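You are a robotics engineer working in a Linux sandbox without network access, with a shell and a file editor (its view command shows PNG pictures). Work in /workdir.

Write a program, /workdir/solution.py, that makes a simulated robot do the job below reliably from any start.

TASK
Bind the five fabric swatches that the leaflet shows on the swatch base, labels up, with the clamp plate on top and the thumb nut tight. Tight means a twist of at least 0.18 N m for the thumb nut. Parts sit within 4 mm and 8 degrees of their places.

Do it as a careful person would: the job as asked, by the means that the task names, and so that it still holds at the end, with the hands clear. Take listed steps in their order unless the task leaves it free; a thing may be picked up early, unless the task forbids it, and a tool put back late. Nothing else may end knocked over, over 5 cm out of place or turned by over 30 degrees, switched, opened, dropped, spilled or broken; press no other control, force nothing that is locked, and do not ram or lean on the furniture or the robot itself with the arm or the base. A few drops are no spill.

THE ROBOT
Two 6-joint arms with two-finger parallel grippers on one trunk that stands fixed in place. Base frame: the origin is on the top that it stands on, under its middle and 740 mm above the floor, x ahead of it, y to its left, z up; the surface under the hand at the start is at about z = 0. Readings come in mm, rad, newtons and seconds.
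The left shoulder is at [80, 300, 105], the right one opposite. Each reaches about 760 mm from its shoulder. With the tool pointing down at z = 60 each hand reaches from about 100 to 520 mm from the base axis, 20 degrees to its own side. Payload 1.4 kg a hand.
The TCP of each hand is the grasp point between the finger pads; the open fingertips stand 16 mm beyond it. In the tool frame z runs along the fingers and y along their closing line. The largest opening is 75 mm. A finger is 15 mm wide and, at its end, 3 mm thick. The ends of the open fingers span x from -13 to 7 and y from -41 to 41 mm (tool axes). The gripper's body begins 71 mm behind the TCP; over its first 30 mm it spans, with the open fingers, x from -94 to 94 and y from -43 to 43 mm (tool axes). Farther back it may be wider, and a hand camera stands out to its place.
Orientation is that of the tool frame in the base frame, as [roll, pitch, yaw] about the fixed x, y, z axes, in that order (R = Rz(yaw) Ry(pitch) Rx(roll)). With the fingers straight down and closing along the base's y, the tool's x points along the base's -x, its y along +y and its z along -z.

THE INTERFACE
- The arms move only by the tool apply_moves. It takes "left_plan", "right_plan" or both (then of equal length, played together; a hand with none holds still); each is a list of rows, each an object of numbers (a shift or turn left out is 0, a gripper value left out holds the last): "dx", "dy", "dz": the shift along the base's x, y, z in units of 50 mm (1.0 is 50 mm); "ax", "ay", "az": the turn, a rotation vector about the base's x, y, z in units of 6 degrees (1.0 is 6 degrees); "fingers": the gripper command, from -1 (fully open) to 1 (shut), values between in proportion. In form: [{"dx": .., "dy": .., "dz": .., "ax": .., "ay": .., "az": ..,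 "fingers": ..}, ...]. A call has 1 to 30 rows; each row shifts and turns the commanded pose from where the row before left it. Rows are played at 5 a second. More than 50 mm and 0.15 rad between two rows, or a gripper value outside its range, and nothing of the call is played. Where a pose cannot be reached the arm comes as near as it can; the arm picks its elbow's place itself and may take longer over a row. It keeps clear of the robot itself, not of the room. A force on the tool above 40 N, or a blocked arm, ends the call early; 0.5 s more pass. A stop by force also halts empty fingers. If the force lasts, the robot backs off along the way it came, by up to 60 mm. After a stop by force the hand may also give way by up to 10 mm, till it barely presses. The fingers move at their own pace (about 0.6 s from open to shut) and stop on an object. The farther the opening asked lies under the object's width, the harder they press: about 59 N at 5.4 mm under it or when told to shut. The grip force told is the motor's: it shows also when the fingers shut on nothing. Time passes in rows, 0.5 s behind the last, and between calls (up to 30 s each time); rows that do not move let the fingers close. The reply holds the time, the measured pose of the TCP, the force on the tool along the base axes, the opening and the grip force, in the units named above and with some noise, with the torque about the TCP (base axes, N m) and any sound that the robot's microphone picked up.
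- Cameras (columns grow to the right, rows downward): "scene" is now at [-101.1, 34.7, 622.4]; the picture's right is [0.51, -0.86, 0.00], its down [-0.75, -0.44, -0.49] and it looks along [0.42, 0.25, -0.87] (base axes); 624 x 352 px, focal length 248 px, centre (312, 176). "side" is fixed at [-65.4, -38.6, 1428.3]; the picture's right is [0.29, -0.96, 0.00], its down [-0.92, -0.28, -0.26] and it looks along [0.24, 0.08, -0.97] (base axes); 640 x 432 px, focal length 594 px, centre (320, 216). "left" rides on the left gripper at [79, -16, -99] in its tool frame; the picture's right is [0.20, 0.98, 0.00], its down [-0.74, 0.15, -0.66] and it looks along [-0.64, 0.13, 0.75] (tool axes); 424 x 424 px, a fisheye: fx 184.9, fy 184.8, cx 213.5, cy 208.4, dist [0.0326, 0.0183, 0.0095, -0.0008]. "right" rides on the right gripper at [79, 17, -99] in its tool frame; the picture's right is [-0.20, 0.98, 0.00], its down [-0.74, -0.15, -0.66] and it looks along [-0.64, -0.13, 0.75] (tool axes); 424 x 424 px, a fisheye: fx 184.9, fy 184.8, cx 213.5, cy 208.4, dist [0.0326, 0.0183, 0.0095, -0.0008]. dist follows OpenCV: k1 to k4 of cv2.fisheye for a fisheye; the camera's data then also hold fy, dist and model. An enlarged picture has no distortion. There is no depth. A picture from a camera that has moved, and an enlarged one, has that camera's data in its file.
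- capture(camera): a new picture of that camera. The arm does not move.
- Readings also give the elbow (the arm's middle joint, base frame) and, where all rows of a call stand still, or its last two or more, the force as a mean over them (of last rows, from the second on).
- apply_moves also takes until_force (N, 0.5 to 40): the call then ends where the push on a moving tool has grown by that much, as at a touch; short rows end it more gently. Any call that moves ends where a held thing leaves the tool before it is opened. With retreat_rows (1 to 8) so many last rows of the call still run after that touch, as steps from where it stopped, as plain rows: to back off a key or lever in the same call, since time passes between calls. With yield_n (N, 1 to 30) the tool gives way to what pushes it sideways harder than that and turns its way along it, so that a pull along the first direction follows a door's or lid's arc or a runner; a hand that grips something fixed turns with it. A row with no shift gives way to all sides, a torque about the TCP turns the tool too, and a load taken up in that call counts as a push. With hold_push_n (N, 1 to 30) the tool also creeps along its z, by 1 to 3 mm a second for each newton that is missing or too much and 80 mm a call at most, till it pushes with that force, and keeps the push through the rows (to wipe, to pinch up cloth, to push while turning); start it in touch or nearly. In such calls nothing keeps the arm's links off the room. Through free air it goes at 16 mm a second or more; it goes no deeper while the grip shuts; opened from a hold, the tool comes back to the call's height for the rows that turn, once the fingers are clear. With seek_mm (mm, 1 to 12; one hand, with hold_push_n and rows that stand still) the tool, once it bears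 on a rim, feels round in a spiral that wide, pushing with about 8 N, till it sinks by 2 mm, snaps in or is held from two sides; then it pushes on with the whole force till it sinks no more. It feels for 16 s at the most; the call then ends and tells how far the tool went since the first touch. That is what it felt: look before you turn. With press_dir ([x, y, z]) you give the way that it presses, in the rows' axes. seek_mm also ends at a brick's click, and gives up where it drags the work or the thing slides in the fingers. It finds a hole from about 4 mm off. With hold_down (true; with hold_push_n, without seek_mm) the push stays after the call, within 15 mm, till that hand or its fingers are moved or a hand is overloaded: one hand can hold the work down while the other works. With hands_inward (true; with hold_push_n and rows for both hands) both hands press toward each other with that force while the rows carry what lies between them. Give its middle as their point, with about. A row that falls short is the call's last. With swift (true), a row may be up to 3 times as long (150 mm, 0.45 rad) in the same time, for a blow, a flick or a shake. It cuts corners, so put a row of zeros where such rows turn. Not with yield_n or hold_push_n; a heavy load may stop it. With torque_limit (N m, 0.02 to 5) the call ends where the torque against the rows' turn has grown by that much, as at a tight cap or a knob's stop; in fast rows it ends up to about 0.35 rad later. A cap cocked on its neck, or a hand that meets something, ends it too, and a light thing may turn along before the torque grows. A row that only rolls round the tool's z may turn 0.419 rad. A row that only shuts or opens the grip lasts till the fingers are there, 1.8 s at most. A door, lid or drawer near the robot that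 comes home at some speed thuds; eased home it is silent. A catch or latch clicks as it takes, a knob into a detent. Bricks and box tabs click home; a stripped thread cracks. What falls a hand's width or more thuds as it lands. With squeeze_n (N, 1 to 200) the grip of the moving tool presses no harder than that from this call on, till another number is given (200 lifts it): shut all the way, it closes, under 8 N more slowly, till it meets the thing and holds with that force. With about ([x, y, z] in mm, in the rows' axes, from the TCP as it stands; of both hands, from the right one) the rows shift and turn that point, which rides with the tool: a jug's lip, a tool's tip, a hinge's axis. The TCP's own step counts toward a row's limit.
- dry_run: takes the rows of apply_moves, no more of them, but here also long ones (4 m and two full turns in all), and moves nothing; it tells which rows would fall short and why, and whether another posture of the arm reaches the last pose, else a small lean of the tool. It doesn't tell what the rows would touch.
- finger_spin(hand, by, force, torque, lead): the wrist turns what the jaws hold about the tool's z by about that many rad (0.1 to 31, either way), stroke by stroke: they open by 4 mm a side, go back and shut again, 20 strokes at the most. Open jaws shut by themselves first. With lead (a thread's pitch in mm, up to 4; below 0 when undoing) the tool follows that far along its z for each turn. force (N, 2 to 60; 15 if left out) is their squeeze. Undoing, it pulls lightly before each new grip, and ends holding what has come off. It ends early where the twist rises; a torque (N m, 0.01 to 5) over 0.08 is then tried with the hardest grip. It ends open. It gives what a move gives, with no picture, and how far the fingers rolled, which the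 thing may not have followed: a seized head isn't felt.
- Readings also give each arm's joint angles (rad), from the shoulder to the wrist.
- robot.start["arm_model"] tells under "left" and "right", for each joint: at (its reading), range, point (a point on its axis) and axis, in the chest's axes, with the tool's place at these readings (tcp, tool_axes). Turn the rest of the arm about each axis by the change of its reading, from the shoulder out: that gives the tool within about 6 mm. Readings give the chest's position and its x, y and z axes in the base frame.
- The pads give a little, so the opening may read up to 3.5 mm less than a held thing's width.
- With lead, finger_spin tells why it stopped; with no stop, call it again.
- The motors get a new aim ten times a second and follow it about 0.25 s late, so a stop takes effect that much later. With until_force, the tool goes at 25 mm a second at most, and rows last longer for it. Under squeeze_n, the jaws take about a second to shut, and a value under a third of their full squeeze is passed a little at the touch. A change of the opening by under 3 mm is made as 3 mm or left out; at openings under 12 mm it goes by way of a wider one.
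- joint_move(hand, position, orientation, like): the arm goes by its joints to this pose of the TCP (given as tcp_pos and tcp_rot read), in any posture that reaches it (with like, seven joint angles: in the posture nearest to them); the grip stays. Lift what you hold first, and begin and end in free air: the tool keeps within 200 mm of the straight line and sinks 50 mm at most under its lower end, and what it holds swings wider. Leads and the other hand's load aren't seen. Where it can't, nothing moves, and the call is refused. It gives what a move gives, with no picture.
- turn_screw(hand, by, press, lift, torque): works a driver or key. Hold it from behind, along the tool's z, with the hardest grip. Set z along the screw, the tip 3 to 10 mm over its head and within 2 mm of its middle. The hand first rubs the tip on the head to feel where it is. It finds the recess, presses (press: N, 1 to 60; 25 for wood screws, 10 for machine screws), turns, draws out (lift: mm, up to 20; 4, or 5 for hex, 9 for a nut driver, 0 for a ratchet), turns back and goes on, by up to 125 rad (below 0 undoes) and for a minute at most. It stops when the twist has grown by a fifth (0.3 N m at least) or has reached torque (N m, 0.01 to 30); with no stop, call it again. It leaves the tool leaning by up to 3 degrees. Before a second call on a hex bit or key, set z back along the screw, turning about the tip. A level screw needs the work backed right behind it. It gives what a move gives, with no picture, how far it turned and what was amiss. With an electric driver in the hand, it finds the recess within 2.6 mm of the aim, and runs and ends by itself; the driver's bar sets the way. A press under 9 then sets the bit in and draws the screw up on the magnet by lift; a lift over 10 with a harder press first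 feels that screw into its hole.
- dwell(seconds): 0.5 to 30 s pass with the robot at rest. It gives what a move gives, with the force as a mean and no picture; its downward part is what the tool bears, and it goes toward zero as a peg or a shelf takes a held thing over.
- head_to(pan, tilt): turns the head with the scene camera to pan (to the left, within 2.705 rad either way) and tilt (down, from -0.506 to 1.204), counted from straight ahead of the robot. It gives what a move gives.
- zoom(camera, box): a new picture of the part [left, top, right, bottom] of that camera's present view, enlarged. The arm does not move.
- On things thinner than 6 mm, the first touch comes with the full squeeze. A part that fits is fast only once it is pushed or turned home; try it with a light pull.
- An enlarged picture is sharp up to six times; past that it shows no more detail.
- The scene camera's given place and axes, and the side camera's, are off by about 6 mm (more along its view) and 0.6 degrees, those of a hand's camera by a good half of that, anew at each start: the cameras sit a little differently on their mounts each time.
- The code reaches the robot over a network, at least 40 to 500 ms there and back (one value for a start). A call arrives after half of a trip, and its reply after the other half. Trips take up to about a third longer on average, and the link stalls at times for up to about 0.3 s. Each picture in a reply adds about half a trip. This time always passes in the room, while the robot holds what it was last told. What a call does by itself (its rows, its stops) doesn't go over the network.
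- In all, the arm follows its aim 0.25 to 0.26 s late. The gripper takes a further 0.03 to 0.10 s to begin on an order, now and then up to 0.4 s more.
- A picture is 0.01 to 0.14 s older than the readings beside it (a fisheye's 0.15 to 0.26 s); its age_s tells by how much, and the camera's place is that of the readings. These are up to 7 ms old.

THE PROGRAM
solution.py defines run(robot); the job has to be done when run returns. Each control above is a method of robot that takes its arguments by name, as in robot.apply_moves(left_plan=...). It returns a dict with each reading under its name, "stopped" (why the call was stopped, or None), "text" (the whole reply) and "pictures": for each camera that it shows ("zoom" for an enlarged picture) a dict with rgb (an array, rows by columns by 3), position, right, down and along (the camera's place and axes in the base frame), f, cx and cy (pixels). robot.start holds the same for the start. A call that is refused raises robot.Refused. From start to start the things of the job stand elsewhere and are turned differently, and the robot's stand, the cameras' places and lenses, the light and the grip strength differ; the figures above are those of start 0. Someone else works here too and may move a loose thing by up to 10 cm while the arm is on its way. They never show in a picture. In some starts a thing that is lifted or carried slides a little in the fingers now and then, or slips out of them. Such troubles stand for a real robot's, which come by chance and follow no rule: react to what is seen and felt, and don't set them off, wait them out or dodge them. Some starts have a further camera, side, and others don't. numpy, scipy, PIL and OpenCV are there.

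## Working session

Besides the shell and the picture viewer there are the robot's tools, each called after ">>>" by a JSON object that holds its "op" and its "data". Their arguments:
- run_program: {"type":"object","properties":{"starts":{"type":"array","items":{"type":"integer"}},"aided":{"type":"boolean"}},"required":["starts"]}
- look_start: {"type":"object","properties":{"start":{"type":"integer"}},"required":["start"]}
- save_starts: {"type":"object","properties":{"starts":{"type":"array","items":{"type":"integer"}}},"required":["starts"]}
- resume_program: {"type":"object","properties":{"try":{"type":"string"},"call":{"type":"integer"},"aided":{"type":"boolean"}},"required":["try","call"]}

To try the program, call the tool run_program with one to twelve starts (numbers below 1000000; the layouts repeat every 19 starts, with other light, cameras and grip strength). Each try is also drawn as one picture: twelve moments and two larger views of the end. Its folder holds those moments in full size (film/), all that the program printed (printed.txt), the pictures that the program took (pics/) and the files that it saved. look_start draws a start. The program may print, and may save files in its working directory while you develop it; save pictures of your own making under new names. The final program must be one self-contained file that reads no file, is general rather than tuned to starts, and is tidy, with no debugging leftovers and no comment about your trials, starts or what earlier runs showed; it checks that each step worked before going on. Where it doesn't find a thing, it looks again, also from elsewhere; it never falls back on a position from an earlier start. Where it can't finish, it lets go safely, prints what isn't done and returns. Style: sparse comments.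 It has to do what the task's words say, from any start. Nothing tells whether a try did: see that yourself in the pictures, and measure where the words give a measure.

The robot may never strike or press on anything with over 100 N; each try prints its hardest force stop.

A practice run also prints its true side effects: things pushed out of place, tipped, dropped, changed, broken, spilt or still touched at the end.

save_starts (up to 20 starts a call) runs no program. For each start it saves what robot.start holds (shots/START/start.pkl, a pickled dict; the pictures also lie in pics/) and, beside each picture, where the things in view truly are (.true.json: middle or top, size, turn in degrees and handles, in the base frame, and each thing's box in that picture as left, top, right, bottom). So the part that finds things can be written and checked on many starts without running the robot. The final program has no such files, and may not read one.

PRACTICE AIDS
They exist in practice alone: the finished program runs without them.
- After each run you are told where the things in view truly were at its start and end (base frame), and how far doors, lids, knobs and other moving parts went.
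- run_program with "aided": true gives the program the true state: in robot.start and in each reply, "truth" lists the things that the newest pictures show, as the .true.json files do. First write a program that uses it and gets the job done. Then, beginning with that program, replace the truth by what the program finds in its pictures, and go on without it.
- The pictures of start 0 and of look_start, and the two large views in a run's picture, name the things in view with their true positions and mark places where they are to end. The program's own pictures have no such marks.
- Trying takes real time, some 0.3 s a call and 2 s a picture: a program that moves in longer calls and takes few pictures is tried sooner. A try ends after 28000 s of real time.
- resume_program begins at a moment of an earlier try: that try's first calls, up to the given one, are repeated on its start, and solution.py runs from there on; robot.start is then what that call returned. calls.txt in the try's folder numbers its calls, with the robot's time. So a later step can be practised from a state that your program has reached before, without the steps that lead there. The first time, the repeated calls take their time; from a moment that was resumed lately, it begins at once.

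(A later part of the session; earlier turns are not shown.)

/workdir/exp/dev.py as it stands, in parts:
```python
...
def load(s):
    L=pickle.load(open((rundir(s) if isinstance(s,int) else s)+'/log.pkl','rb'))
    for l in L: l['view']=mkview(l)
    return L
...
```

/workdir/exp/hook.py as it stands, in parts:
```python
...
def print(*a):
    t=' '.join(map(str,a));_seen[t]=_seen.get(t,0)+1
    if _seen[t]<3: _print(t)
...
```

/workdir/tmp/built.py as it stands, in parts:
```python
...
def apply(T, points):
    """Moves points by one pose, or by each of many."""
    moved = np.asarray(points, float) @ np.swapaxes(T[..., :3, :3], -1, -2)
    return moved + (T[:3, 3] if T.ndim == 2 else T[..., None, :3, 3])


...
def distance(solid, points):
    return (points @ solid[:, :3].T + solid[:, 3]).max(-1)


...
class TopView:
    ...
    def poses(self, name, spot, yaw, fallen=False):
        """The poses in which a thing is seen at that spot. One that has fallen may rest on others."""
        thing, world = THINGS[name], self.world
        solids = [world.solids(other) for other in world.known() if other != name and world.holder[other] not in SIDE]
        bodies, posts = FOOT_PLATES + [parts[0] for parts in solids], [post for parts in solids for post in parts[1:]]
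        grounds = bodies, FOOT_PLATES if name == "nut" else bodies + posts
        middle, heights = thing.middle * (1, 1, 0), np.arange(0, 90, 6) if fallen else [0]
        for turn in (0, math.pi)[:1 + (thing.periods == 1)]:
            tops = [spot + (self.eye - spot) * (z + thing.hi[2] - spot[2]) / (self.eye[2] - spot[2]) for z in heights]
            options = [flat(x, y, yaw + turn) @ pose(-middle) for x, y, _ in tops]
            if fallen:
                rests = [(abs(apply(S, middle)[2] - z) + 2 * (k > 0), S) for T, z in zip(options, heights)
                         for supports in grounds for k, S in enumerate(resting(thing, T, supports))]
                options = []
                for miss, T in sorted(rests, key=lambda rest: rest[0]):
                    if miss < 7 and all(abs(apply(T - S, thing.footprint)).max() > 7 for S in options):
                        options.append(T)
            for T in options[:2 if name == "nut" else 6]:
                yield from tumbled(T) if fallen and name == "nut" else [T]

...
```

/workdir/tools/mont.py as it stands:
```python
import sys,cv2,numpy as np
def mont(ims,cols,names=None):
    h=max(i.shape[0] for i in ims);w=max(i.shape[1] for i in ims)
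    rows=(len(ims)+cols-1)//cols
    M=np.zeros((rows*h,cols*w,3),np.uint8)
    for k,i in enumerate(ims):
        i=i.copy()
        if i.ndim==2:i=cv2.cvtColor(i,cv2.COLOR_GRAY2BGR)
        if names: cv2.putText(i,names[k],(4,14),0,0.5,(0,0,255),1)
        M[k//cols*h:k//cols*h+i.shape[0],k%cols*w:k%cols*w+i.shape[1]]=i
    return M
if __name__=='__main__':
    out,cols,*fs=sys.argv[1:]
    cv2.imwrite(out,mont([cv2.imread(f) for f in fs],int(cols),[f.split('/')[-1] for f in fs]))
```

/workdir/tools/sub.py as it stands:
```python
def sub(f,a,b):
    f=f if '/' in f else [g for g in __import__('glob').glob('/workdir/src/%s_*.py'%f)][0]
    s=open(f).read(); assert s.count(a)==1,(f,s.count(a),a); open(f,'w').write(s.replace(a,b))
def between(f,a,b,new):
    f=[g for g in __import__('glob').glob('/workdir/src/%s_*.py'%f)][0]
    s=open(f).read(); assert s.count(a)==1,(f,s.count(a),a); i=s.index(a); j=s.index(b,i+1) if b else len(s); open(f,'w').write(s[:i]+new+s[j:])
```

>>> {"op": "run_program", "data": {"starts": [38,39,42,43,44,45,46,48,49,50,52,55]}}

```text
start 38: the program ran to its end; ended at 705 s after 759 calls; force stops 0; side effects: none; picture: runs/045_start38/film.png
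truly, at the start (base frame, mm): swatch base middle [400.0, 224.0, 44.0], turned -89.0 degrees; blue swatch middle [400.0, -116.0, 5.0], turned -95.0 degrees; green swatch middle [366.0, 333.0, 5.0], turned 92.0 degrees; orange swatch middle [348.0, 511.0, 5.0], turned -89.0 degrees; brown swatch middle [304.0, 94.0, 5.0], turned 64.0 degrees; cream swatch middle [372.0, 436.0, 5.0], turned 86.0 degrees; clamp plate middle [200.0, -188.0, 5.0], turned -13.0 degrees; thumb nut middle [90.0, 135.0, 7.0], turned 74.0 degrees; pink catalogue middle [404.0, -355.0, 9.0], turned -93.0 degrees; leaflet middle [650.0, 277.0, 133.0], turned -90.0 degrees; purple swatch middle [354.0, -20.0, 5.0], turned 90.0 degrees; grey swatch middle [354.0, 600.0, 5.0], turned 90.0 degrees
truly, at the end (base frame, mm): swatch base middle [321.0, 214.0, 44.0], turned -97.0 degrees; blue swatch middle [329.0, 214.0, 23.0], turned -97.0 degrees; green swatch middle [340.0, 212.0, 33.0], turned -97.0 degrees; orange swatch middle [354.0, 210.0, 43.0], turned -98.0 degrees; brown swatch middle [365.0, 208.0, 53.0], turned -97.0 degrees; cream swatch middle [379.0, 207.0, 63.0], turned -97.0 degrees; clamp plate middle [399.0, 204.0, 73.0], turned 83.0 degrees; thumb nut middle [413.0, 203.0, 90.0], turned 2.0 degrees; grey swatch middle [354.0, 600.0, 5.0], turned 90.0 degrees; pink catalogue middle [404.0, -355.0, 9.0], turned -93.0 degrees; brown catalogue middle [414.0, 755.0, 9.0], turned -86.0 degrees
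2 T 0 todo [] 
END 7 calls 759 pecks 8 2 real 598 MB 285

start 39: the program ran to its end; ended at 911 s after 981 calls; force stops 0; side effects: none; picture: runs/045_start39/film.png
truly, at the start (base frame, mm): swatch base middle [392.0, 166.0, 44.0], turned -98.0 degrees; blue swatch middle [330.0, -156.0, 5.0], turned -91.0 degrees; green swatch middle [345.0, 281.0, 5.0], turned 85.0 degrees; orange swatch middle [322.0, 467.0, 5.0], turned -84.0 degrees; brown swatch middle [311.0, 39.0, 5.0], turned 75.0 degrees; cream swatch middle [334.0, 368.0, 5.0], turned -94.0 degrees; clamp plate middle [363.0, -270.0, 5.0], turned 83.0 degrees; thumb nut middle [217.0, -285.0, 7.0], turned -3.0 degrees; pink catalogue middle [404.0, -405.0, 9.0], turned -93.0 degrees; purple swatch middle [354.0, -70.0, 5.0], turned 90.0 degrees; grey swatch middle [354.0, 550.0, 5.0], turned 90.0 degrees; leaflet middle [665.0, 166.0, 133.0], turned -91.0 degrees; brown catalogue middle [414.0, 705.0, 9.0], turned -86.0 degrees
truly, at the end (base frame, mm): swatch base middle [310.0, 168.0, 44.0], turned -101.0 degrees; blue swatch middle [318.0, 166.0, 23.0], turned -101.0 degrees; green swatch middle [331.0, 164.0, 33.0], turned -101.0 degrees; orange swatch middle [343.0, 161.0, 43.0], turned -101.0 degrees; brown swatch middle [354.0, 159.0, 53.0], turned -100.0 degrees; cream swatch middle [367.0, 157.0, 63.0], turned -101.0 degrees; clamp plate middle [386.0, 153.0, 73.0], turned 82.0 degrees; thumb nut middle [401.0, 150.0, 91.0], turned 46.0 degrees; grey swatch middle [354.0, 550.0, 5.0], turned 90.0 degrees; pink catalogue middle [404.0, -405.0, 9.0], turned -93.0 degrees; brown catalogue middle [414.0, 705.0, 9.0], turned -86.0 degrees
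4 T 1 todo [] 
END 7 calls 981 pecks 9 8 real 752 MB 285

start 42: the program ran to its end; ended at 778 s after 764 calls; force stops 0; side effects: none; picture: runs/045_start42/film.png
truly, at the start (base frame, mm): swatch base middle [265.0, 152.0, 44.0], turned -94.0 degrees; blue swatch middle [179.0, -141.0, 5.0], turned 14.0 degrees; green swatch middle [469.0, 316.0, 5.0], turned -170.0 degrees; orange swatch middle [372.0, 509.0, 5.0], turned -80.0 degrees; brown swatch middle [461.0, 126.0, 5.0], turned 168.0 degrees; cream swatch middle [306.0, 394.0, 5.0], turned -121.0 degrees; clamp plate middle [488.0, -99.0, 5.0], turned -15.0 degrees; thumb nut middle [218.0, 53.0, 7.0], turned 169.0 degrees; pink catalogue middle [404.0, -355.0, 9.0], turned -93.0 degrees; leaflet middle [650.0, 160.0, 133.0], turned -93.0 degrees; purple swatch middle [354.0, -20.0, 5.0], turned 90.0 degrees; grey swatch middle [354.0, 600.0, 5.0], turned 90.0 degrees
truly, at the end (base frame, mm): swatch base middle [266.0, 153.0, 44.0], turned -94.0 degrees; blue swatch middle [274.0, 153.0, 23.0], turned -94.0 degrees; green swatch middle [285.0, 152.0, 33.0], turned -94.0 degrees; orange swatch middle [298.0, 151.0, 43.0], turned -94.0 degrees; brown swatch middle [310.0, 150.0, 53.0], turned -94.0 degrees; cream swatch middle [322.0, 149.0, 63.0], turned -93.0 degrees; clamp plate middle [344.0, 148.0, 73.0], turned 86.0 degrees; thumb nut middle [358.0, 147.0, 90.0], turned 16.0 degrees; grey swatch middle [354.0, 600.0, 5.0], turned 90.0 degrees; pink catalogue middle [404.0, -355.0, 9.0], turned -93.0 degrees; brown catalogue middle [414.0, 755.0, 9.0], turned -86.0 degrees
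3 T 2 todo [] 
END 7 calls 764 pecks 13 6 real 715 MB 284

start 43: the program ran to its end; ended at 1051 s after 1112 calls; force stops 0; side effects: none; picture: runs/045_start43/film.png
truly, at the start (base frame, mm): swatch base middle [301.0, 189.0, 44.0], turned -89.0 degrees; blue swatch middle [420.0, -140.0, 5.0], turned -78.0 degrees; green swatch middle [364.0, 339.0, 5.0], turned 84.0 degrees; orange swatch middle [392.0, 505.0, 5.0], turned -80.0 degrees; brown swatch middle [103.0, 59.0, 5.0], turned 171.0 degrees; cream swatch middle [354.0, 420.0, 5.0], turned -90.0 degrees; clamp plate middle [241.0, -265.0, 5.0], turned 154.0 degrees; thumb nut middle [198.0, -178.0, 7.0], turned -86.0 degrees; pink catalogue middle [404.0, -355.0, 9.0], turned -93.0 degrees; leaflet middle [620.0, 222.0, 133.0], turned -99.0 degrees; purple swatch middle [354.0, -20.0, 5.0], turned 90.0 degrees; grey swatch middle [354.0, 600.0, 5.0], turned 90.0 degrees
truly, at the end (base frame, mm): swatch base middle [302.0, 188.0, 44.0], turned -89.0 degrees; blue swatch middle [309.0, 189.0, 23.0], turned -89.0 degrees; green swatch middle [322.0, 188.0, 33.0], turned -88.0 degrees; orange swatch middle [334.0, 189.0, 43.0], turned -89.0 degrees; brown swatch middle [347.0, 189.0, 53.0], turned -89.0 degrees; cream swatch middle [359.0, 189.0, 63.0], turned -89.0 degrees; clamp plate middle [380.0, 189.0, 73.0], turned -89.0 degrees; thumb nut middle [394.0, 190.0, 90.0], turned 177.0 degrees; grey swatch middle [354.0, 600.0, 5.0], turned 90.0 degrees; pink catalogue middle [404.0, -355.0, 9.0], turned -93.0 degrees; brown catalogue middle [414.0, 755.0, 9.0], turned -86.0 degrees
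4 T 7 todo [] 
END 7 calls 1112 pecks 15 10 real 868 MB 284

start 44: the program ran to its end; ended at 719 s after 590 calls; force stops 0; side effects: none; picture: runs/045_start44/film.png
truly, at the start (base frame, mm): swatch base middle [319.0, 173.0, 44.0], turned -87.0 degrees; blue swatch middle [481.0, -251.0, 5.0], turned -92.0 degrees; green swatch middle [385.0, 286.0, 5.0], turned -98.0 degrees; orange swatch middle [245.0, 473.0, 5.0], turned -91.0 degrees; brown swatch middle [255.0, 15.0, 5.0], turned 95.0 degrees; cream swatch middle [425.0, 396.0, 5.0], turned -97.0 degrees; clamp plate middle [447.0, -43.0, 5.0], turned -54.0 degrees; thumb nut middle [420.0, -125.0, 7.0], turned 9.0 degrees; pink catalogue middle [354.0, -405.0, 9.0], turned -93.0 degrees; leaflet middle [613.0, 146.0, 133.0], turned -89.0 degrees; purple swatch middle [304.0, -70.0, 5.0], turned 90.0 degrees; grey swatch middle [304.0, 550.0, 5.0], turned 90.0 degrees; brown catalogue middle [364.0, 705.0, 9.0], turned -86.0 degrees
truly, at the end (base frame, mm): swatch base middle [319.0, 173.0, 44.0], turned -87.0 degrees; blue swatch middle [326.0, 174.0, 23.0], turned -88.0 degrees; green swatch middle [339.0, 174.0, 33.0], turned -86.0 degrees; orange swatch middle [351.0, 175.0, 43.0], turned -88.0 degrees; brown swatch middle [364.0, 175.0, 53.0], turned -87.0 degrees; cream swatch middle [377.0, 176.0, 63.0], turned -87.0 degrees; clamp plate middle [396.0, 177.0, 73.0], turned 93.0 degrees; thumb nut middle [412.0, 178.0, 90.0], turned 178.0 degrees; grey swatch middle [304.0, 550.0, 5.0], turned 90.0 degrees; pink catalogue middle [354.0, -405.0, 9.0], turned -93.0 degrees; brown catalogue middle [364.0, 705.0, 9.0], turned -86.0 degrees
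4 T 1 todo [] 
END 7 calls 590 pecks 8 6 real 635 MB 285

start 45: the program ran to its end; ended at 865 s after 602 calls; force stops 0; side effects: none; picture: runs/045_start45/film.png
truly, at the start (base frame, mm): swatch base middle [368.0, 3.0, 44.0], turned -91.0 degrees; blue swatch middle [481.0, -178.0, 5.0], turned 179.0 degrees; green swatch middle [174.0, 176.0, 5.0], turned -158.0 degrees; orange swatch middle [354.0, 321.0, 5.0], turned -91.0 degrees; brown swatch middle [304.0, -120.0, 5.0], turned -99.0 degrees; cream swatch middle [425.0, 178.0, 5.0], turned -87.0 degrees; clamp plate middle [525.0, -383.0, 5.0], turned 57.0 degrees; thumb nut middle [361.0, -282.0, 7.0], turned -98.0 degrees; purple swatch middle [354.0, -220.0, 5.0], turned 90.0 degrees; grey swatch middle [354.0, 400.0, 5.0], turned 90.0 degrees; brown catalogue middle [414.0, 555.0, 9.0], turned -86.0 degrees; pink catalogue middle [404.0, -555.0, 9.0], turned -93.0 degrees; leaflet middle [649.0, 62.0, 133.0], turned -91.0 degrees
truly, at the end (base frame, mm): swatch base middle [234.0, 31.0, 44.0], turned -84.0 degrees; blue swatch middle [242.0, 32.0, 23.0], turned -84.0 degrees; green swatch middle [254.0, 34.0, 33.0], turned -85.0 degrees; orange swatch middle [267.0, 35.0, 43.0], turned -85.0 degrees; brown swatch middle [279.0, 35.0, 53.0], turned -84.0 degrees; cream swatch middle [291.0, 36.0, 63.0], turned -85.0 degrees; clamp plate middle [311.0, 38.0, 73.0], turned 96.0 degrees; thumb nut middle [326.0, 40.0, 91.0], turned 92.0 degrees; grey swatch middle [354.0, 400.0, 5.0], turned 90.0 degrees; pink catalogue middle [404.0, -555.0, 9.0], turned -93.0 degrees; brown catalogue middle [414.0, 555.0, 9.0], turned -86.0 degrees; purple swatch middle [354.0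, -219.0, 5.0], turned 89.0 degrees
3 T 2 todo [] 
END 7 calls 602 pecks 9 12 real 727 MB 284

start 46: the program ran to its end; ended at 893 s after 934 calls; force stops 0; side effects: none; picture: runs/045_start46/film.png
truly, at the start (base frame, mm): swatch base middle [359.0, 145.0, 44.0], turned -80.0 degrees; blue swatch middle [332.0, -166.0, 5.0], turned -94.0 degrees; green swatch middle [292.0, 272.0, 5.0], turned 94.0 degrees; orange swatch middle [255.0, 356.0, 5.0], turned -91.0 degrees; brown swatch middle [315.0, 6.0, 5.0], turned -91.0 degrees; cream swatch middle [413.0, 371.0, 5.0], turned 84.0 degrees; clamp plate middle [278.0, -265.0, 5.0], turned 138.0 degrees; thumb nut middle [108.0, -155.0, 7.0], turned -58.0 degrees; pink catalogue middle [354.0, -405.0, 9.0], turned -93.0 degrees; leaflet middle [616.0, 153.0, 133.0], turned -88.0 degrees; purple swatch middle [304.0, -70.0, 5.0], turned 90.0 degrees; grey swatch middle [304.0, 550.0, 5.0], turned 90.0 degrees; brown catalogue middle [364.0, 705.0, 9.0], turned -86.0 degrees
truly, at the end (base frame, mm): swatch base middle [315.0, 144.0, 44.0], turned -79.0 degrees; blue swatch middle [323.0, 145.0, 23.0], turned -79.0 degrees; green swatch middle [334.0, 147.0, 33.0], turned -79.0 degrees; orange swatch middle [347.0, 149.0, 43.0], turned -79.0 degrees; brown swatch middle [359.0, 152.0, 53.0], turned -80.0 degrees; cream swatch middle [371.0, 155.0, 63.0], turned -81.0 degrees; clamp plate middle [392.0, 157.0, 73.0], turned -79.0 degrees; thumb nut middle [406.0, 161.0, 90.0], turned -9.0 degrees; grey swatch middle [304.0, 550.0, 5.0], turned 90.0 degrees; pink catalogue middle [354.0, -405.0, 9.0], turned -93.0 degrees; brown catalogue middle [364.0, 705.0, 9.0], turned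 -86.0 degrees
4 T 1 todo [] 
END 7 calls 934 pecks 8 15 real 772 MB 284

start 48: the program ran to its end; ended at 926 s after 746 calls; force stops 0; side effects: none; picture: runs/045_start48/film.png
truly, at the start (base frame, mm): swatch base middle [344.0, 130.0, 44.0], turned -87.0 degrees; blue swatch middle [360.0, -193.0, 5.0], turned -89.0 degrees; green swatch middle [354.0, 230.0, 5.0], turned 90.0 degrees; orange swatch middle [206.0, 337.0, 5.0], turned -108.0 degrees; brown swatch middle [408.0, -30.0, 5.0], turned -86.0 degrees; cream swatch middle [440.0, 332.0, 5.0], turned 70.0 degrees; clamp plate middle [349.0, -308.0, 5.0], turned -144.0 degrees; thumb nut middle [566.0, -271.0, 7.0], turned 126.0 degrees; pink catalogue middle [404.0, -455.0, 9.0], turned -93.0 degrees; purple swatch middle [354.0, -120.0, 5.0], turned 90.0 degrees; grey swatch middle [354.0, 500.0, 5.0], turned 90.0 degrees; leaflet middle [623.0, -7.0, 133.0], turned -86.0 degrees; brown catalogue middle [414.0, 655.0, 9.0], turned -86.0 degrees
truly, at the end (base frame, mm): swatch base middle [294.0, 104.0, 44.0], turned -87.0 degrees; blue swatch middle [301.0, 102.0, 23.0], turned -86.0 degrees; green swatch middle [314.0, 105.0, 33.0], turned -86.0 degrees; orange swatch middle [327.0, 105.0, 43.0], turned -86.0 degrees; brown swatch middle [339.0, 106.0, 53.0], turned -86.0 degrees; cream swatch middle [352.0, 106.0, 63.0], turned -86.0 degrees; clamp plate middle [372.0, 108.0, 73.0], turned -86.0 degrees; thumb nut middle [386.0, 109.0, 90.0], turned -69.0 degrees; grey swatch middle [354.0, 500.0, 5.0], turned 90.0 degrees; pink catalogue middle [404.0, -455.0, 9.0], turned -93.0 degrees; brown catalogue middle [414.0, 655.0, 9.0], turned -86.0 degrees
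3 T 1 todo [] 
END 7 calls 746 pecks 8 11 real 762 MB 285

start 49: the program ran to its end; ended at 952 s after 680 calls; force stops 0; side effects: none; picture: runs/045_start49/film.png
truly, at the start (base frame, mm): swatch base middle [370.0, 115.0, 44.0], turned -91.0 degrees; blue swatch middle [510.0, -254.0, 5.0], turned -63.0 degrees; green swatch middle [270.0, 222.0, 5.0], turned -82.0 degrees; orange swatch middle [353.0, 417.0, 5.0], turned -88.0 degrees; brown swatch middle [356.0, -20.0, 5.0], turned -99.0 degrees; cream swatch middle [410.0, 331.0, 5.0], turned -90.0 degrees; clamp plate middle [334.0, -308.0, 5.0], turned -32.0 degrees; thumb nut middle [232.0, -228.0, 7.0], turned -37.0 degrees; pink catalogue middle [404.0, -455.0, 9.0], turned -93.0 degrees; purple swatch middle [354.0, -120.0, 5.0], turned 90.0 degrees; grey swatch middle [354.0, 500.0, 5.0], turned 90.0 degrees; leaflet middle [634.0, 84.0, 133.0], turned -96.0 degrees; brown catalogue middle [414.0, 655.0, 9.0], turned -86.0 degrees
truly, at the end (base frame, mm): swatch base middle [302.0, 114.0, 44.0], turned -85.0 degrees; blue swatch middle [310.0, 115.0, 23.0], turned -85.0 degrees; green swatch middle [322.0, 115.0, 33.0], turned -84.0 degrees; orange swatch middle [335.0, 117.0, 43.0], turned -85.0 degrees; brown swatch middle [347.0, 118.0, 53.0], turned -85.0 degrees; cream swatch middle [359.0, 119.0, 63.0], turned -85.0 degrees; clamp plate middle [380.0, 121.0, 73.0], turned 95.0 degrees; thumb nut middle [394.0, 122.0, 90.0], turned 174.0 degrees; grey swatch middle [354.0, 500.0, 5.0], turned 90.0 degrees; pink catalogue middle [404.0, -455.0, 9.0], turned -93.0 degrees; brown catalogue middle [414.0, 655.0, 9.0], turned -86.0 degrees
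2 T 0 todo [] 
END 7 calls 680 pecks 9 10 real 753 MB 285

start 50: the program ran to its end; ended at 1208 s after 1006 calls; force stops 0; side effects: none; picture: runs/045_start50/film.png
truly, at the start (base frame, mm): swatch base middle [348.0, 150.0, 44.0], turned -95.0 degrees; blue swatch middle [439.0, -160.0, 5.0], turned 92.0 degrees; green swatch middle [299.0, 273.0, 5.0], turned 94.0 degrees; orange swatch middle [334.0, 461.0, 5.0], turned -91.0 degrees; brown swatch middle [288.0, 17.0, 5.0], turned -76.0 degrees; cream swatch middle [392.0, 365.0, 5.0], turned 81.0 degrees; clamp plate middle [212.0, -222.0, 5.0], turned 25.0 degrees; thumb nut middle [146.0, -101.0, 7.0], turned -67.0 degrees; pink catalogue middle [404.0, -405.0, 9.0], turned -93.0 degrees; leaflet middle [635.0, 238.0, 133.0], turned -89.0 degrees; purple swatch middle [354.0, -70.0, 5.0], turned 90.0 degrees; grey swatch middle [354.0, 550.0, 5.0], turned 90.0 degrees; brown catalogue middle [414.0, 705.0, 9.0], turned -86.0 degrees
truly, at the end (base frame, mm): swatch base middle [279.0, 148.0, 44.0], turned -95.0 degrees; blue swatch middle [287.0, 146.0, 23.0], turned -95.0 degrees; green swatch middle [299.0, 145.0, 33.0], turned -95.0 degrees; orange swatch middle [311.0, 144.0, 43.0], turned -95.0 degrees; brown swatch middle [324.0, 144.0, 53.0], turned -95.0 degrees; cream swatch middle [336.0, 142.0, 63.0], turned -95.0 degrees; clamp plate middle [356.0, 141.0, 73.0], turned 85.0 degrees; thumb nut middle [371.0, 139.0, 90.0], turned 10.0 degrees; grey swatch middle [354.0, 550.0, 5.0], turned 90.0 degrees; pink catalogue middle [404.0, -405.0, 9.0], turned -93.0 degrees; brown catalogue middle [414.0, 705.0, 9.0], turned -86.0 degrees
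3 T 3 todo [] 
END 7 calls 1006 pecks 10 18 real 977 MB 285

start 52: the program ran to its end; ended at 1161 s after 897 calls; force stops 0; side effects: none; picture: runs/045_start52/film.png
truly, at the start (base frame, mm): swatch base middle [353.0, 94.0, 44.0], turned -88.0 degrees; blue swatch middle [570.0, -245.0, 5.0], turned -15.0 degrees; green swatch middle [242.0, 232.0, 5.0], turned -82.0 degrees; orange swatch middle [281.0, 344.0, 5.0], turned -111.0 degrees; brown swatch middle [408.0, -21.0, 5.0], turned -87.0 degrees; cream swatch middle [444.0, 344.0, 5.0], turned -64.0 degrees; clamp plate middle [329.0, -245.0, 5.0], turned -177.0 degrees; thumb nut middle [254.0, -359.0, 7.0], turned -29.0 degrees; pink catalogue middle [404.0, -455.0, 9.0], turned -93.0 degrees; purple swatch middle [354.0, -120.0, 5.0], turned 90.0 degrees; grey swatch middle [354.0, 500.0, 5.0], turned 90.0 degrees; leaflet middle [641.0, 176.0, 133.0], turned -87.0 degrees; brown catalogue middle [414.0, 655.0, 9.0], turned -86.0 degrees
truly, at the end (base frame, mm): swatch base middle [306.0, 108.0, 44.0], turned -83.0 degrees; blue swatch middle [314.0, 109.0, 23.0], turned -83.0 degrees; green swatch middle [325.0, 111.0, 33.0], turned -83.0 degrees; orange swatch middle [338.0, 112.0, 43.0], turned -82.0 degrees; brown swatch middle [350.0, 114.0, 53.0], turned -83.0 degrees; cream swatch middle [363.0, 115.0, 63.0], turned -82.0 degrees; clamp plate middle [383.0, 117.0, 73.0], turned -83.0 degrees; thumb nut middle [397.0, 120.0, 90.0], turned -6.0 degrees; grey swatch middle [354.0, 500.0, 5.0], turned 90.0 degrees; pink catalogue middle [404.0, -455.0, 9.0], turned -93.0 degrees; brown catalogue middle [414.0, 655.0, 9.0], turned -86.0 degrees
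4 T 1 todo [] 
END 7 calls 897 pecks 9 15 real 915 MB 284

start 55: the program ran to its end; ended at 955 s after 706 calls; force stops 0; side effects: none; picture: runs/045_start55/film.png
truly, at the start (base frame, mm): swatch base middle [401.0, -23.0, 44.0], turned 97.0 degrees; blue swatch middle [309.0, -298.0, 5.0], turned 92.0 degrees; green swatch middle [140.0, 60.0, 5.0], turned 171.0 degrees; orange swatch middle [268.0, 286.0, 5.0], turned -80.0 degrees; brown swatch middle [489.0, -247.0, 5.0], turned -170.0 degrees; cream swatch middle [368.0, 154.0, 5.0], turned 89.0 degrees; clamp plate middle [458.0, -405.0, 5.0], turned 123.0 degrees; thumb nut middle [181.0, -438.0, 7.0], turned -138.0 degrees; purple swatch middle [354.0, -220.0, 5.0], turned 90.0 degrees; grey swatch middle [354.0, 400.0, 5.0], turned 90.0 degrees; brown catalogue middle [414.0, 555.0, 9.0], turned -86.0 degrees; pink catalogue middle [404.0, -555.0, 9.0], turned -93.0 degrees; leaflet middle [666.0, 7.0, 133.0], turned -92.0 degrees
truly, at the end (base frame, mm): swatch base middle [401.0, -23.0, 44.0], turned 97.0 degrees; blue swatch middle [394.0, -23.0, 23.0], turned 98.0 degrees; green swatch middle [382.0, -26.0, 33.0], turned 98.0 degrees; orange swatch middle [370.0, -27.0, 43.0], turned 98.0 degrees; brown swatch middle [356.0, -29.0, 53.0], turned 98.0 degrees; cream swatch middle [344.0, -31.0, 63.0], turned 97.0 degrees; clamp plate middle [324.0, -33.0, 73.0], turned 97.0 degrees; thumb nut middle [295.0, -198.0, 17.0], turned 138.0 degrees; grey swatch middle [354.0, 400.0, 5.0], turned 90.0 degrees; brown catalogue middle [414.0, 555.0, 9.0], turned -86.0 degrees; pink catalogue middle [404.0, -555.0, 9.0], turned -93.0 degrees; purple swatch middle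 [354.0, -220.0, 5.0], turned 90.0 degrees
3 T 12 todo ['nut'] no hand can take the nut part or push it free
END 6 calls 706 pecks 6 9 real 895 MB 362
```

```bash
cd /workdir; grep -v "== step\|recover\|route\|inspect\|peck\|steer\|SOUND" runs/045_start55/events.txt | grep -A26 "DROP nut" | cut -c1-150 | sed 's/| lost brown book//; s/study \(left\|right\|scene\)[a-zB ]*propped/st \1 propped/' | tail -40; grep -h " T " runs/045_*/events.txt | cut -c13-70 | sed 's/^ *//; s/blue\|green\|orange\|brown\|cream/X/' | sort | uniq -c | sort -rn; ls runs/045_start55/film; python3 - <<'E'
import cv2,glob,pickle,numpy as np
ims=[]
for d in sorted(glob.glob('runs/04[45]_*')):
    L=pickle.load(open(d+'/log.pkl','rb'));c=[l for l in L if 'study' in l[0] and l[1]!='scene'][-1]
    im=cv2.imdecode(c[3],1)[20:300,72:352];im=cv2.resize(im,(230,230),interpolation=cv2.INTER_AREA);cv2.putText(im,d[5:],(2,14),0,.5,(0,0,255));ims.append(im)
cv2.imwrite('tmp/a.png',np.vstack([np.hstack(ims[i:i+6]) for i in range(0,24,6)]))
E
```

```text
 622  730.1 search
 625  732.8   confirm nut 38 True (316.5,-98.2,0.0|0.3) slope 0
 625  732.8  study right bas pur cre pla nut | lost pink book
 625  732.8 take nut right (0.0,0.0,18.0|100.0)
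 629  742.4   confirm nut 77 True (316.1,-98.3,0.0|0.1) slope 0
 632  752.6   study right bas pur bro cre pla | lost pink book
 632  752.6   FAIL the nut part is not where it was
 632  752.6 T the nut part is not where it was
 634  756.4 search
 637  759.1   confirm nut 76 True (316.5,-98.0,0.0|0.1) slope 0
 637  759.1  study right bas pur cre pla nut | lost pink book
 637  759.1 take nut right (0.6,-3.3,19.0|100.0)
--
 672  822.0  DROP nut (289.0,-48.2,119.8|126.2)
 672  822.0  FAIL forced drop
 673  823.2  lose nut
 674  824.5 search
 678  826.2   confirm nut 76 True (303.1,-206.9,0.0|0.0) slope 0
 678  826.2  study right bas pur cre pla nut | lost pink book
 678  826.2 push nut
 678  826.2  lose nut
 678  826.2  FAIL no hand can take the nut part or push it free
 678  826.2 T no hand can take the nut part or push it free
 679  840.6 search
 681  840.6   confirm nut 76 True (302.8,-206.8,0.0|0.0) slope 0
 681  840.6  study right bas pur cre pla nut | lost pink book
 681  840.6 push nut
 681  840.6  lose nut
 681  840.6  FAIL no hand can take the nut part or push it free
 681  840.6 T no hand can take the nut part or push it free
 682  854.0 search
 684  854.0   confirm nut 76 True (302.8,-206.3,0.0|0.0) slope 0
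 684  854.0  study right bas pur cre pla nut | lost pink book
 684  854.0 push nut
 684  854.0  lose nut
 684  854.0  FAIL no hand can take the nut part or push it free
 684  854.0 T no hand can take the nut part or push it free
 685  867.1 search
 687  867.1   confirm nut 76 True (302.8,-206.0,0.0|0.0) slope 0
 687  867.1  study right bas pur pla nut | lost pink book
      9 T no hand can take the nut part or push it free
      6 T the plate part is not where it was
      3 T the base part has been moved
      2 T there is no room round the X part
      2 T the nut part is not where it was
      2 T the X part is not where it was
      2 T the X part has been moved
      1 T the plate part has been moved
      1 T the nut part has been moved
      1 T stopped in row 29 (left hand): the held thing left the t
      1 T stopped in row 27 (left hand): the held thing left the t
      1 T stopped in row 1 (left hand): the held thing left the to
00_0s.png
01_39s.png
02_77s.png
03_113s.png
04_161s.png
05_223s.png
06_314s.png
07_436s.png
08_599s.png
09_706s.png
10_841s.png
11_955s.png
```

View /workdir/tmp/a.png

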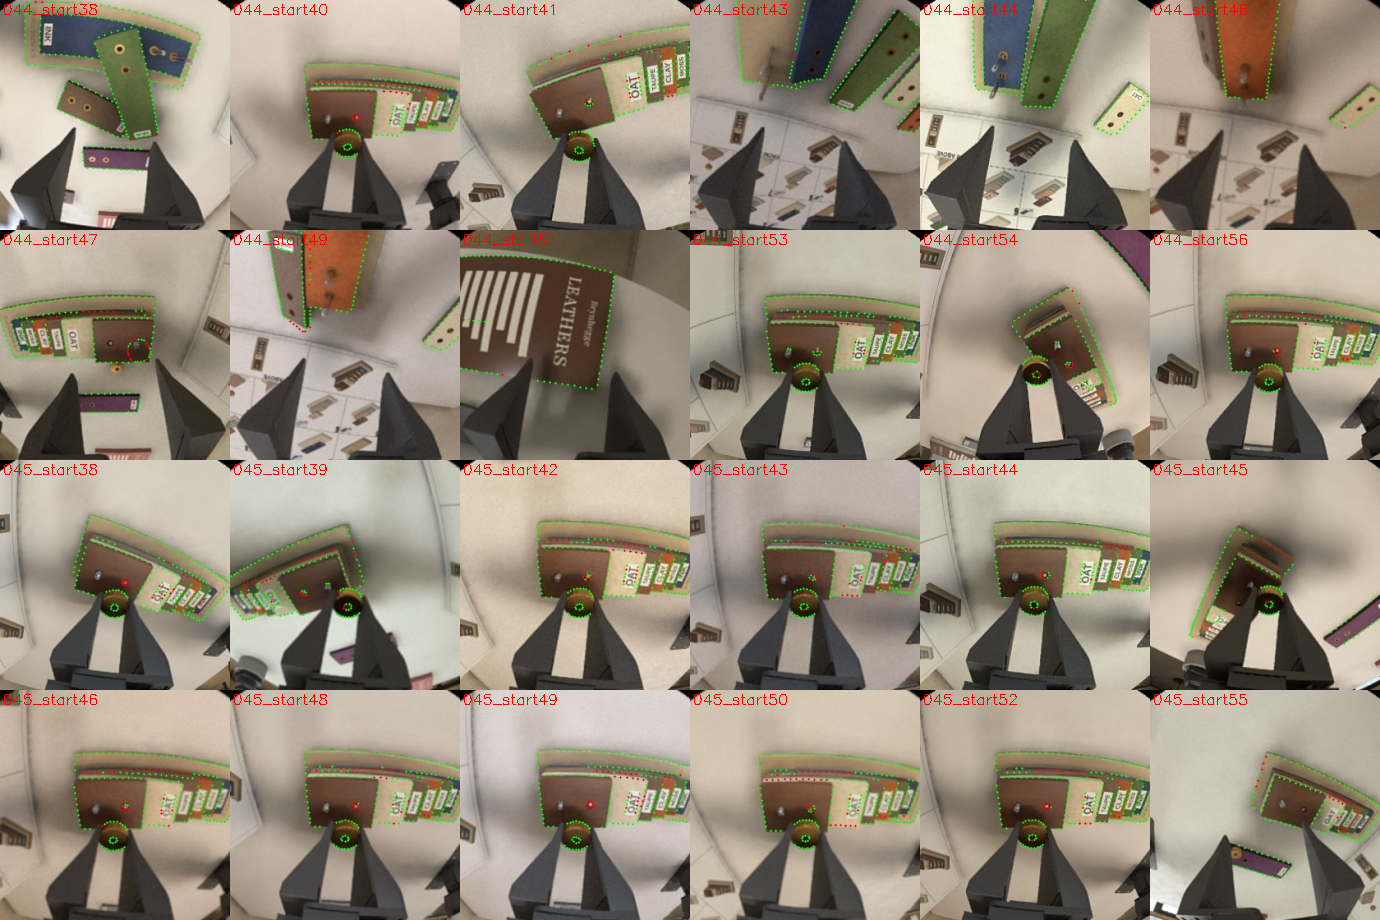

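```bash
cd /workdir; python3 - <<'E'
import sys;sys.path.insert(0,'tools')
from sub import *
sub('d','''                    if miss < 7 and all(abs(apply(T - S, thing.footprint)).max() > 7 for S in options):
''','''                    free = min(distance(solid, apply(T, thing.middle)) for solid in bodies) > 1
                    if miss < 7 and free and all(abs(apply(T - S, thing.footprint)).max() > 7 for S in options):
''')
E
grep " T \|DROP" runs/045_*/events.txt | grep -v start55 | cut -c10-100 | sed 's/events.txt://' | grep -B1 " T " | grep -v "^--"; python3 - <<'E'
import cv2,glob,pickle,numpy as np,sys
sys.path.insert(0,'tools')
from mont import mont
ims=[];tags=[]
for d in sorted(glob.glob('runs/045_*')):
    L=pickle.load(open(d+'/log.pkl','rb'))
    for l in L:
        if 'insp' in l[0] and 'BAD' in l[0]: ims.append(cv2.resize(cv2.imdecode(l[3],1),(260,260),interpolation=cv2.INTER_AREA));cv2.putText(ims[-1],d[-2:]+' '+l[0],(2,14),0,.45,(0,0,255))
print(len(ims));ims=ims[:20];ims+=[ims[0]*0]*(-len(ims)%5)
cv2.imwrite('tmp/a.png',np.vstack([np.hstack(ims[i:i+5]) for i in range(0,len(ims),5)]))
E
```

```text
start39/ 874  821.6  DROP nut (192.9,-76.1,76.0|-152.5)
start39/ 975  898.8 T stopped in row 29 (left hand): the held thing left the too
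start42/  67   35.0 T the blue part is not where it was
start42/ 248  140.0  DROP blue (321.4,77.1,118.0|153.5)
start42/ 262  151.1 T there is no room round the blue part
start43/ 516  524.2  DROP plate (176.0,-117.8,65.5|-95.8)
start43/ 541  548.0 T the plate part is not where it was
start43/ 575  580.7 T the plate part is not where it was
start43/ 602  607.1 T the plate part is not where it was
start43/ 624  632.7 T the plate part is not where it was
start43/ 661  664.0 T the plate part is not where it was
start43/ 683  676.2 T the plate part is not where it was
start43/ 706  688.8 T the plate part has been moved
start44/  30   44.9  DROP blue (319.9,-161.0,81.9|-173.4)
start44/ 185  214.9 T the orange part is not where it was
start44/ 508  581.0  DROP nut (352.6,-43.1,64.1|127.9)
start45/  17   32.8 T the base part has been moved
start45/ 482  708.7  DROP nut (314.1,-172.3,76.4|-174.1)
start45/ 596  850.2 T stopped in row 27 (left hand): the held thing left the too
start46/  43   62.1 T the blue part has been moved
start46/ 859  778.3  DROP nut (371.3,88.6,119.1|-101.4)
start48/  16   26.5 T the base part has been moved
start49/ 456  664.0  DROP plate (335.3,70.3,118.4|158.3)
start50/  16   29.3 T the base part has been moved
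start50/ 115  124.6  DROP blue (315.6,100.7,123.8|152.6)
start50/ 135  138.5 T there is no room round the blue part
start50/ 623  699.6 T stopped in row 1 (left hand): the held thing left the tool
start52/ 104  147.2  DROP blue (386.6,177.3,119.7|-174.3)
start52/ 230  272.2 T the green part has been moved
13
```

View /workdir/tmp/a.png

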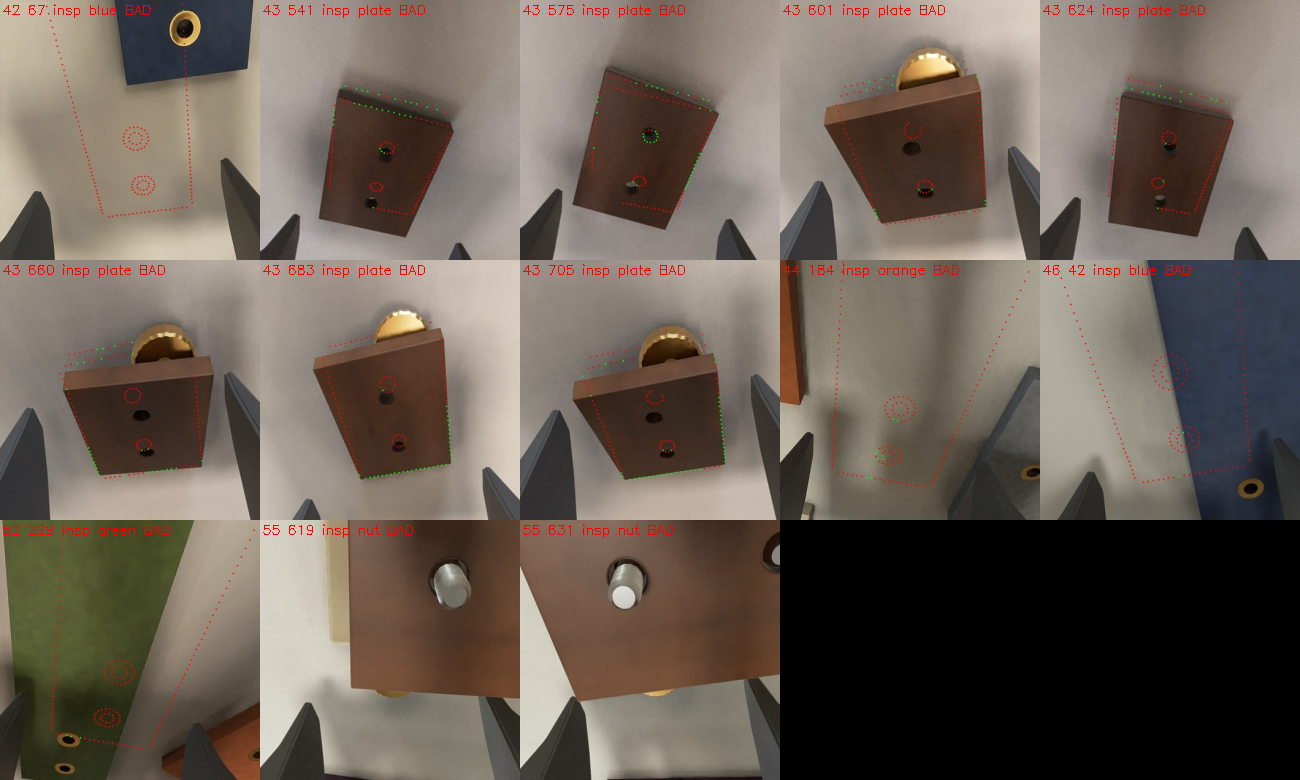

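```bash
cd /workdir; grep -v "== step\|recover\|route\|peck\|steer\|SOUND\|dry" runs/045_start43/events.txt | awk '$1>=516 && $1<=740' | cut -c1-190 | sed 's/| lost brown book//; s/study \(left\|right\|scene\)/st \1/' | awk 'NR<26 || NR>72' | head -60
```

```text
 516  524.2  DROP plate (176.0,-117.8,65.5|-95.8)
 516  524.2  FAIL forced drop
 517  525.4  lose plate
 518  526.8 search
 520  529.4   doubt ['nut']
 520  529.4  st right pur pla 
 535  529.4 take plate left (19.5,-0.0,17.8|-0.0)
 540  548.0    doubt ['plate', 'nut']
 540  548.0   st left pB 
 541  548.0   inspect ['plate'] {'plate': False}
 541  548.0   FAIL the plate part is not where it was
 541  548.0 T the plate part is not where it was
 543  551.8 search
 545  554.4   doubt ['nut']
 545  554.4  st left pB  plate
 555  566.0   doubt ['nut']
 555  566.0  st scene gre bas blu gre ora pur bro cre pB pla 
 570  566.0 take plate left (17.3,-0.0,17.8|-0.0)
 574  580.7    doubt ['purple', 'plate', 'nut']
 574  580.7   st left pB 
 575  580.7   inspect ['plate'] {'plate': False}
 575  580.7   FAIL the plate part is not where it was
 575  580.7 T the plate part is not where it was
 577  584.3 search
 579  585.7   doubt ['nut']
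 706  688.8    doubt ['plate']
 706  688.8   st right pB pur nut pla  propped plate (210.2,-168.1,13.6|85.3) slope 16
 706  688.8   FAIL the plate part has been moved
 706  688.8 T the plate part has been moved
 713  693.3 take plate left (19.5,-0.0,21.3|-0.0)
 718  710.2   doubt ['nut']
 718  710.2   confirm plate 5 True (211.3,-166.9,12.9|85.2) slope 15
 720  712.5   inspect ['plate'] True
 725  717.2  round [-0.57 -0.02 -0.04] F [1.0, 0.5, 2.8] trim [-1.07 -3.69  0.56]
 726  718.9  fingers 0 -> 54.8 52.6
 727  720.9 sight plate left
 729  725.9  st left pur bro cre pla bas 
 731  727.6  inspect ['base', 'plate'] True [ -5.73 -48.44  93.32] [ 0.43 -0.89 -1.13]
```

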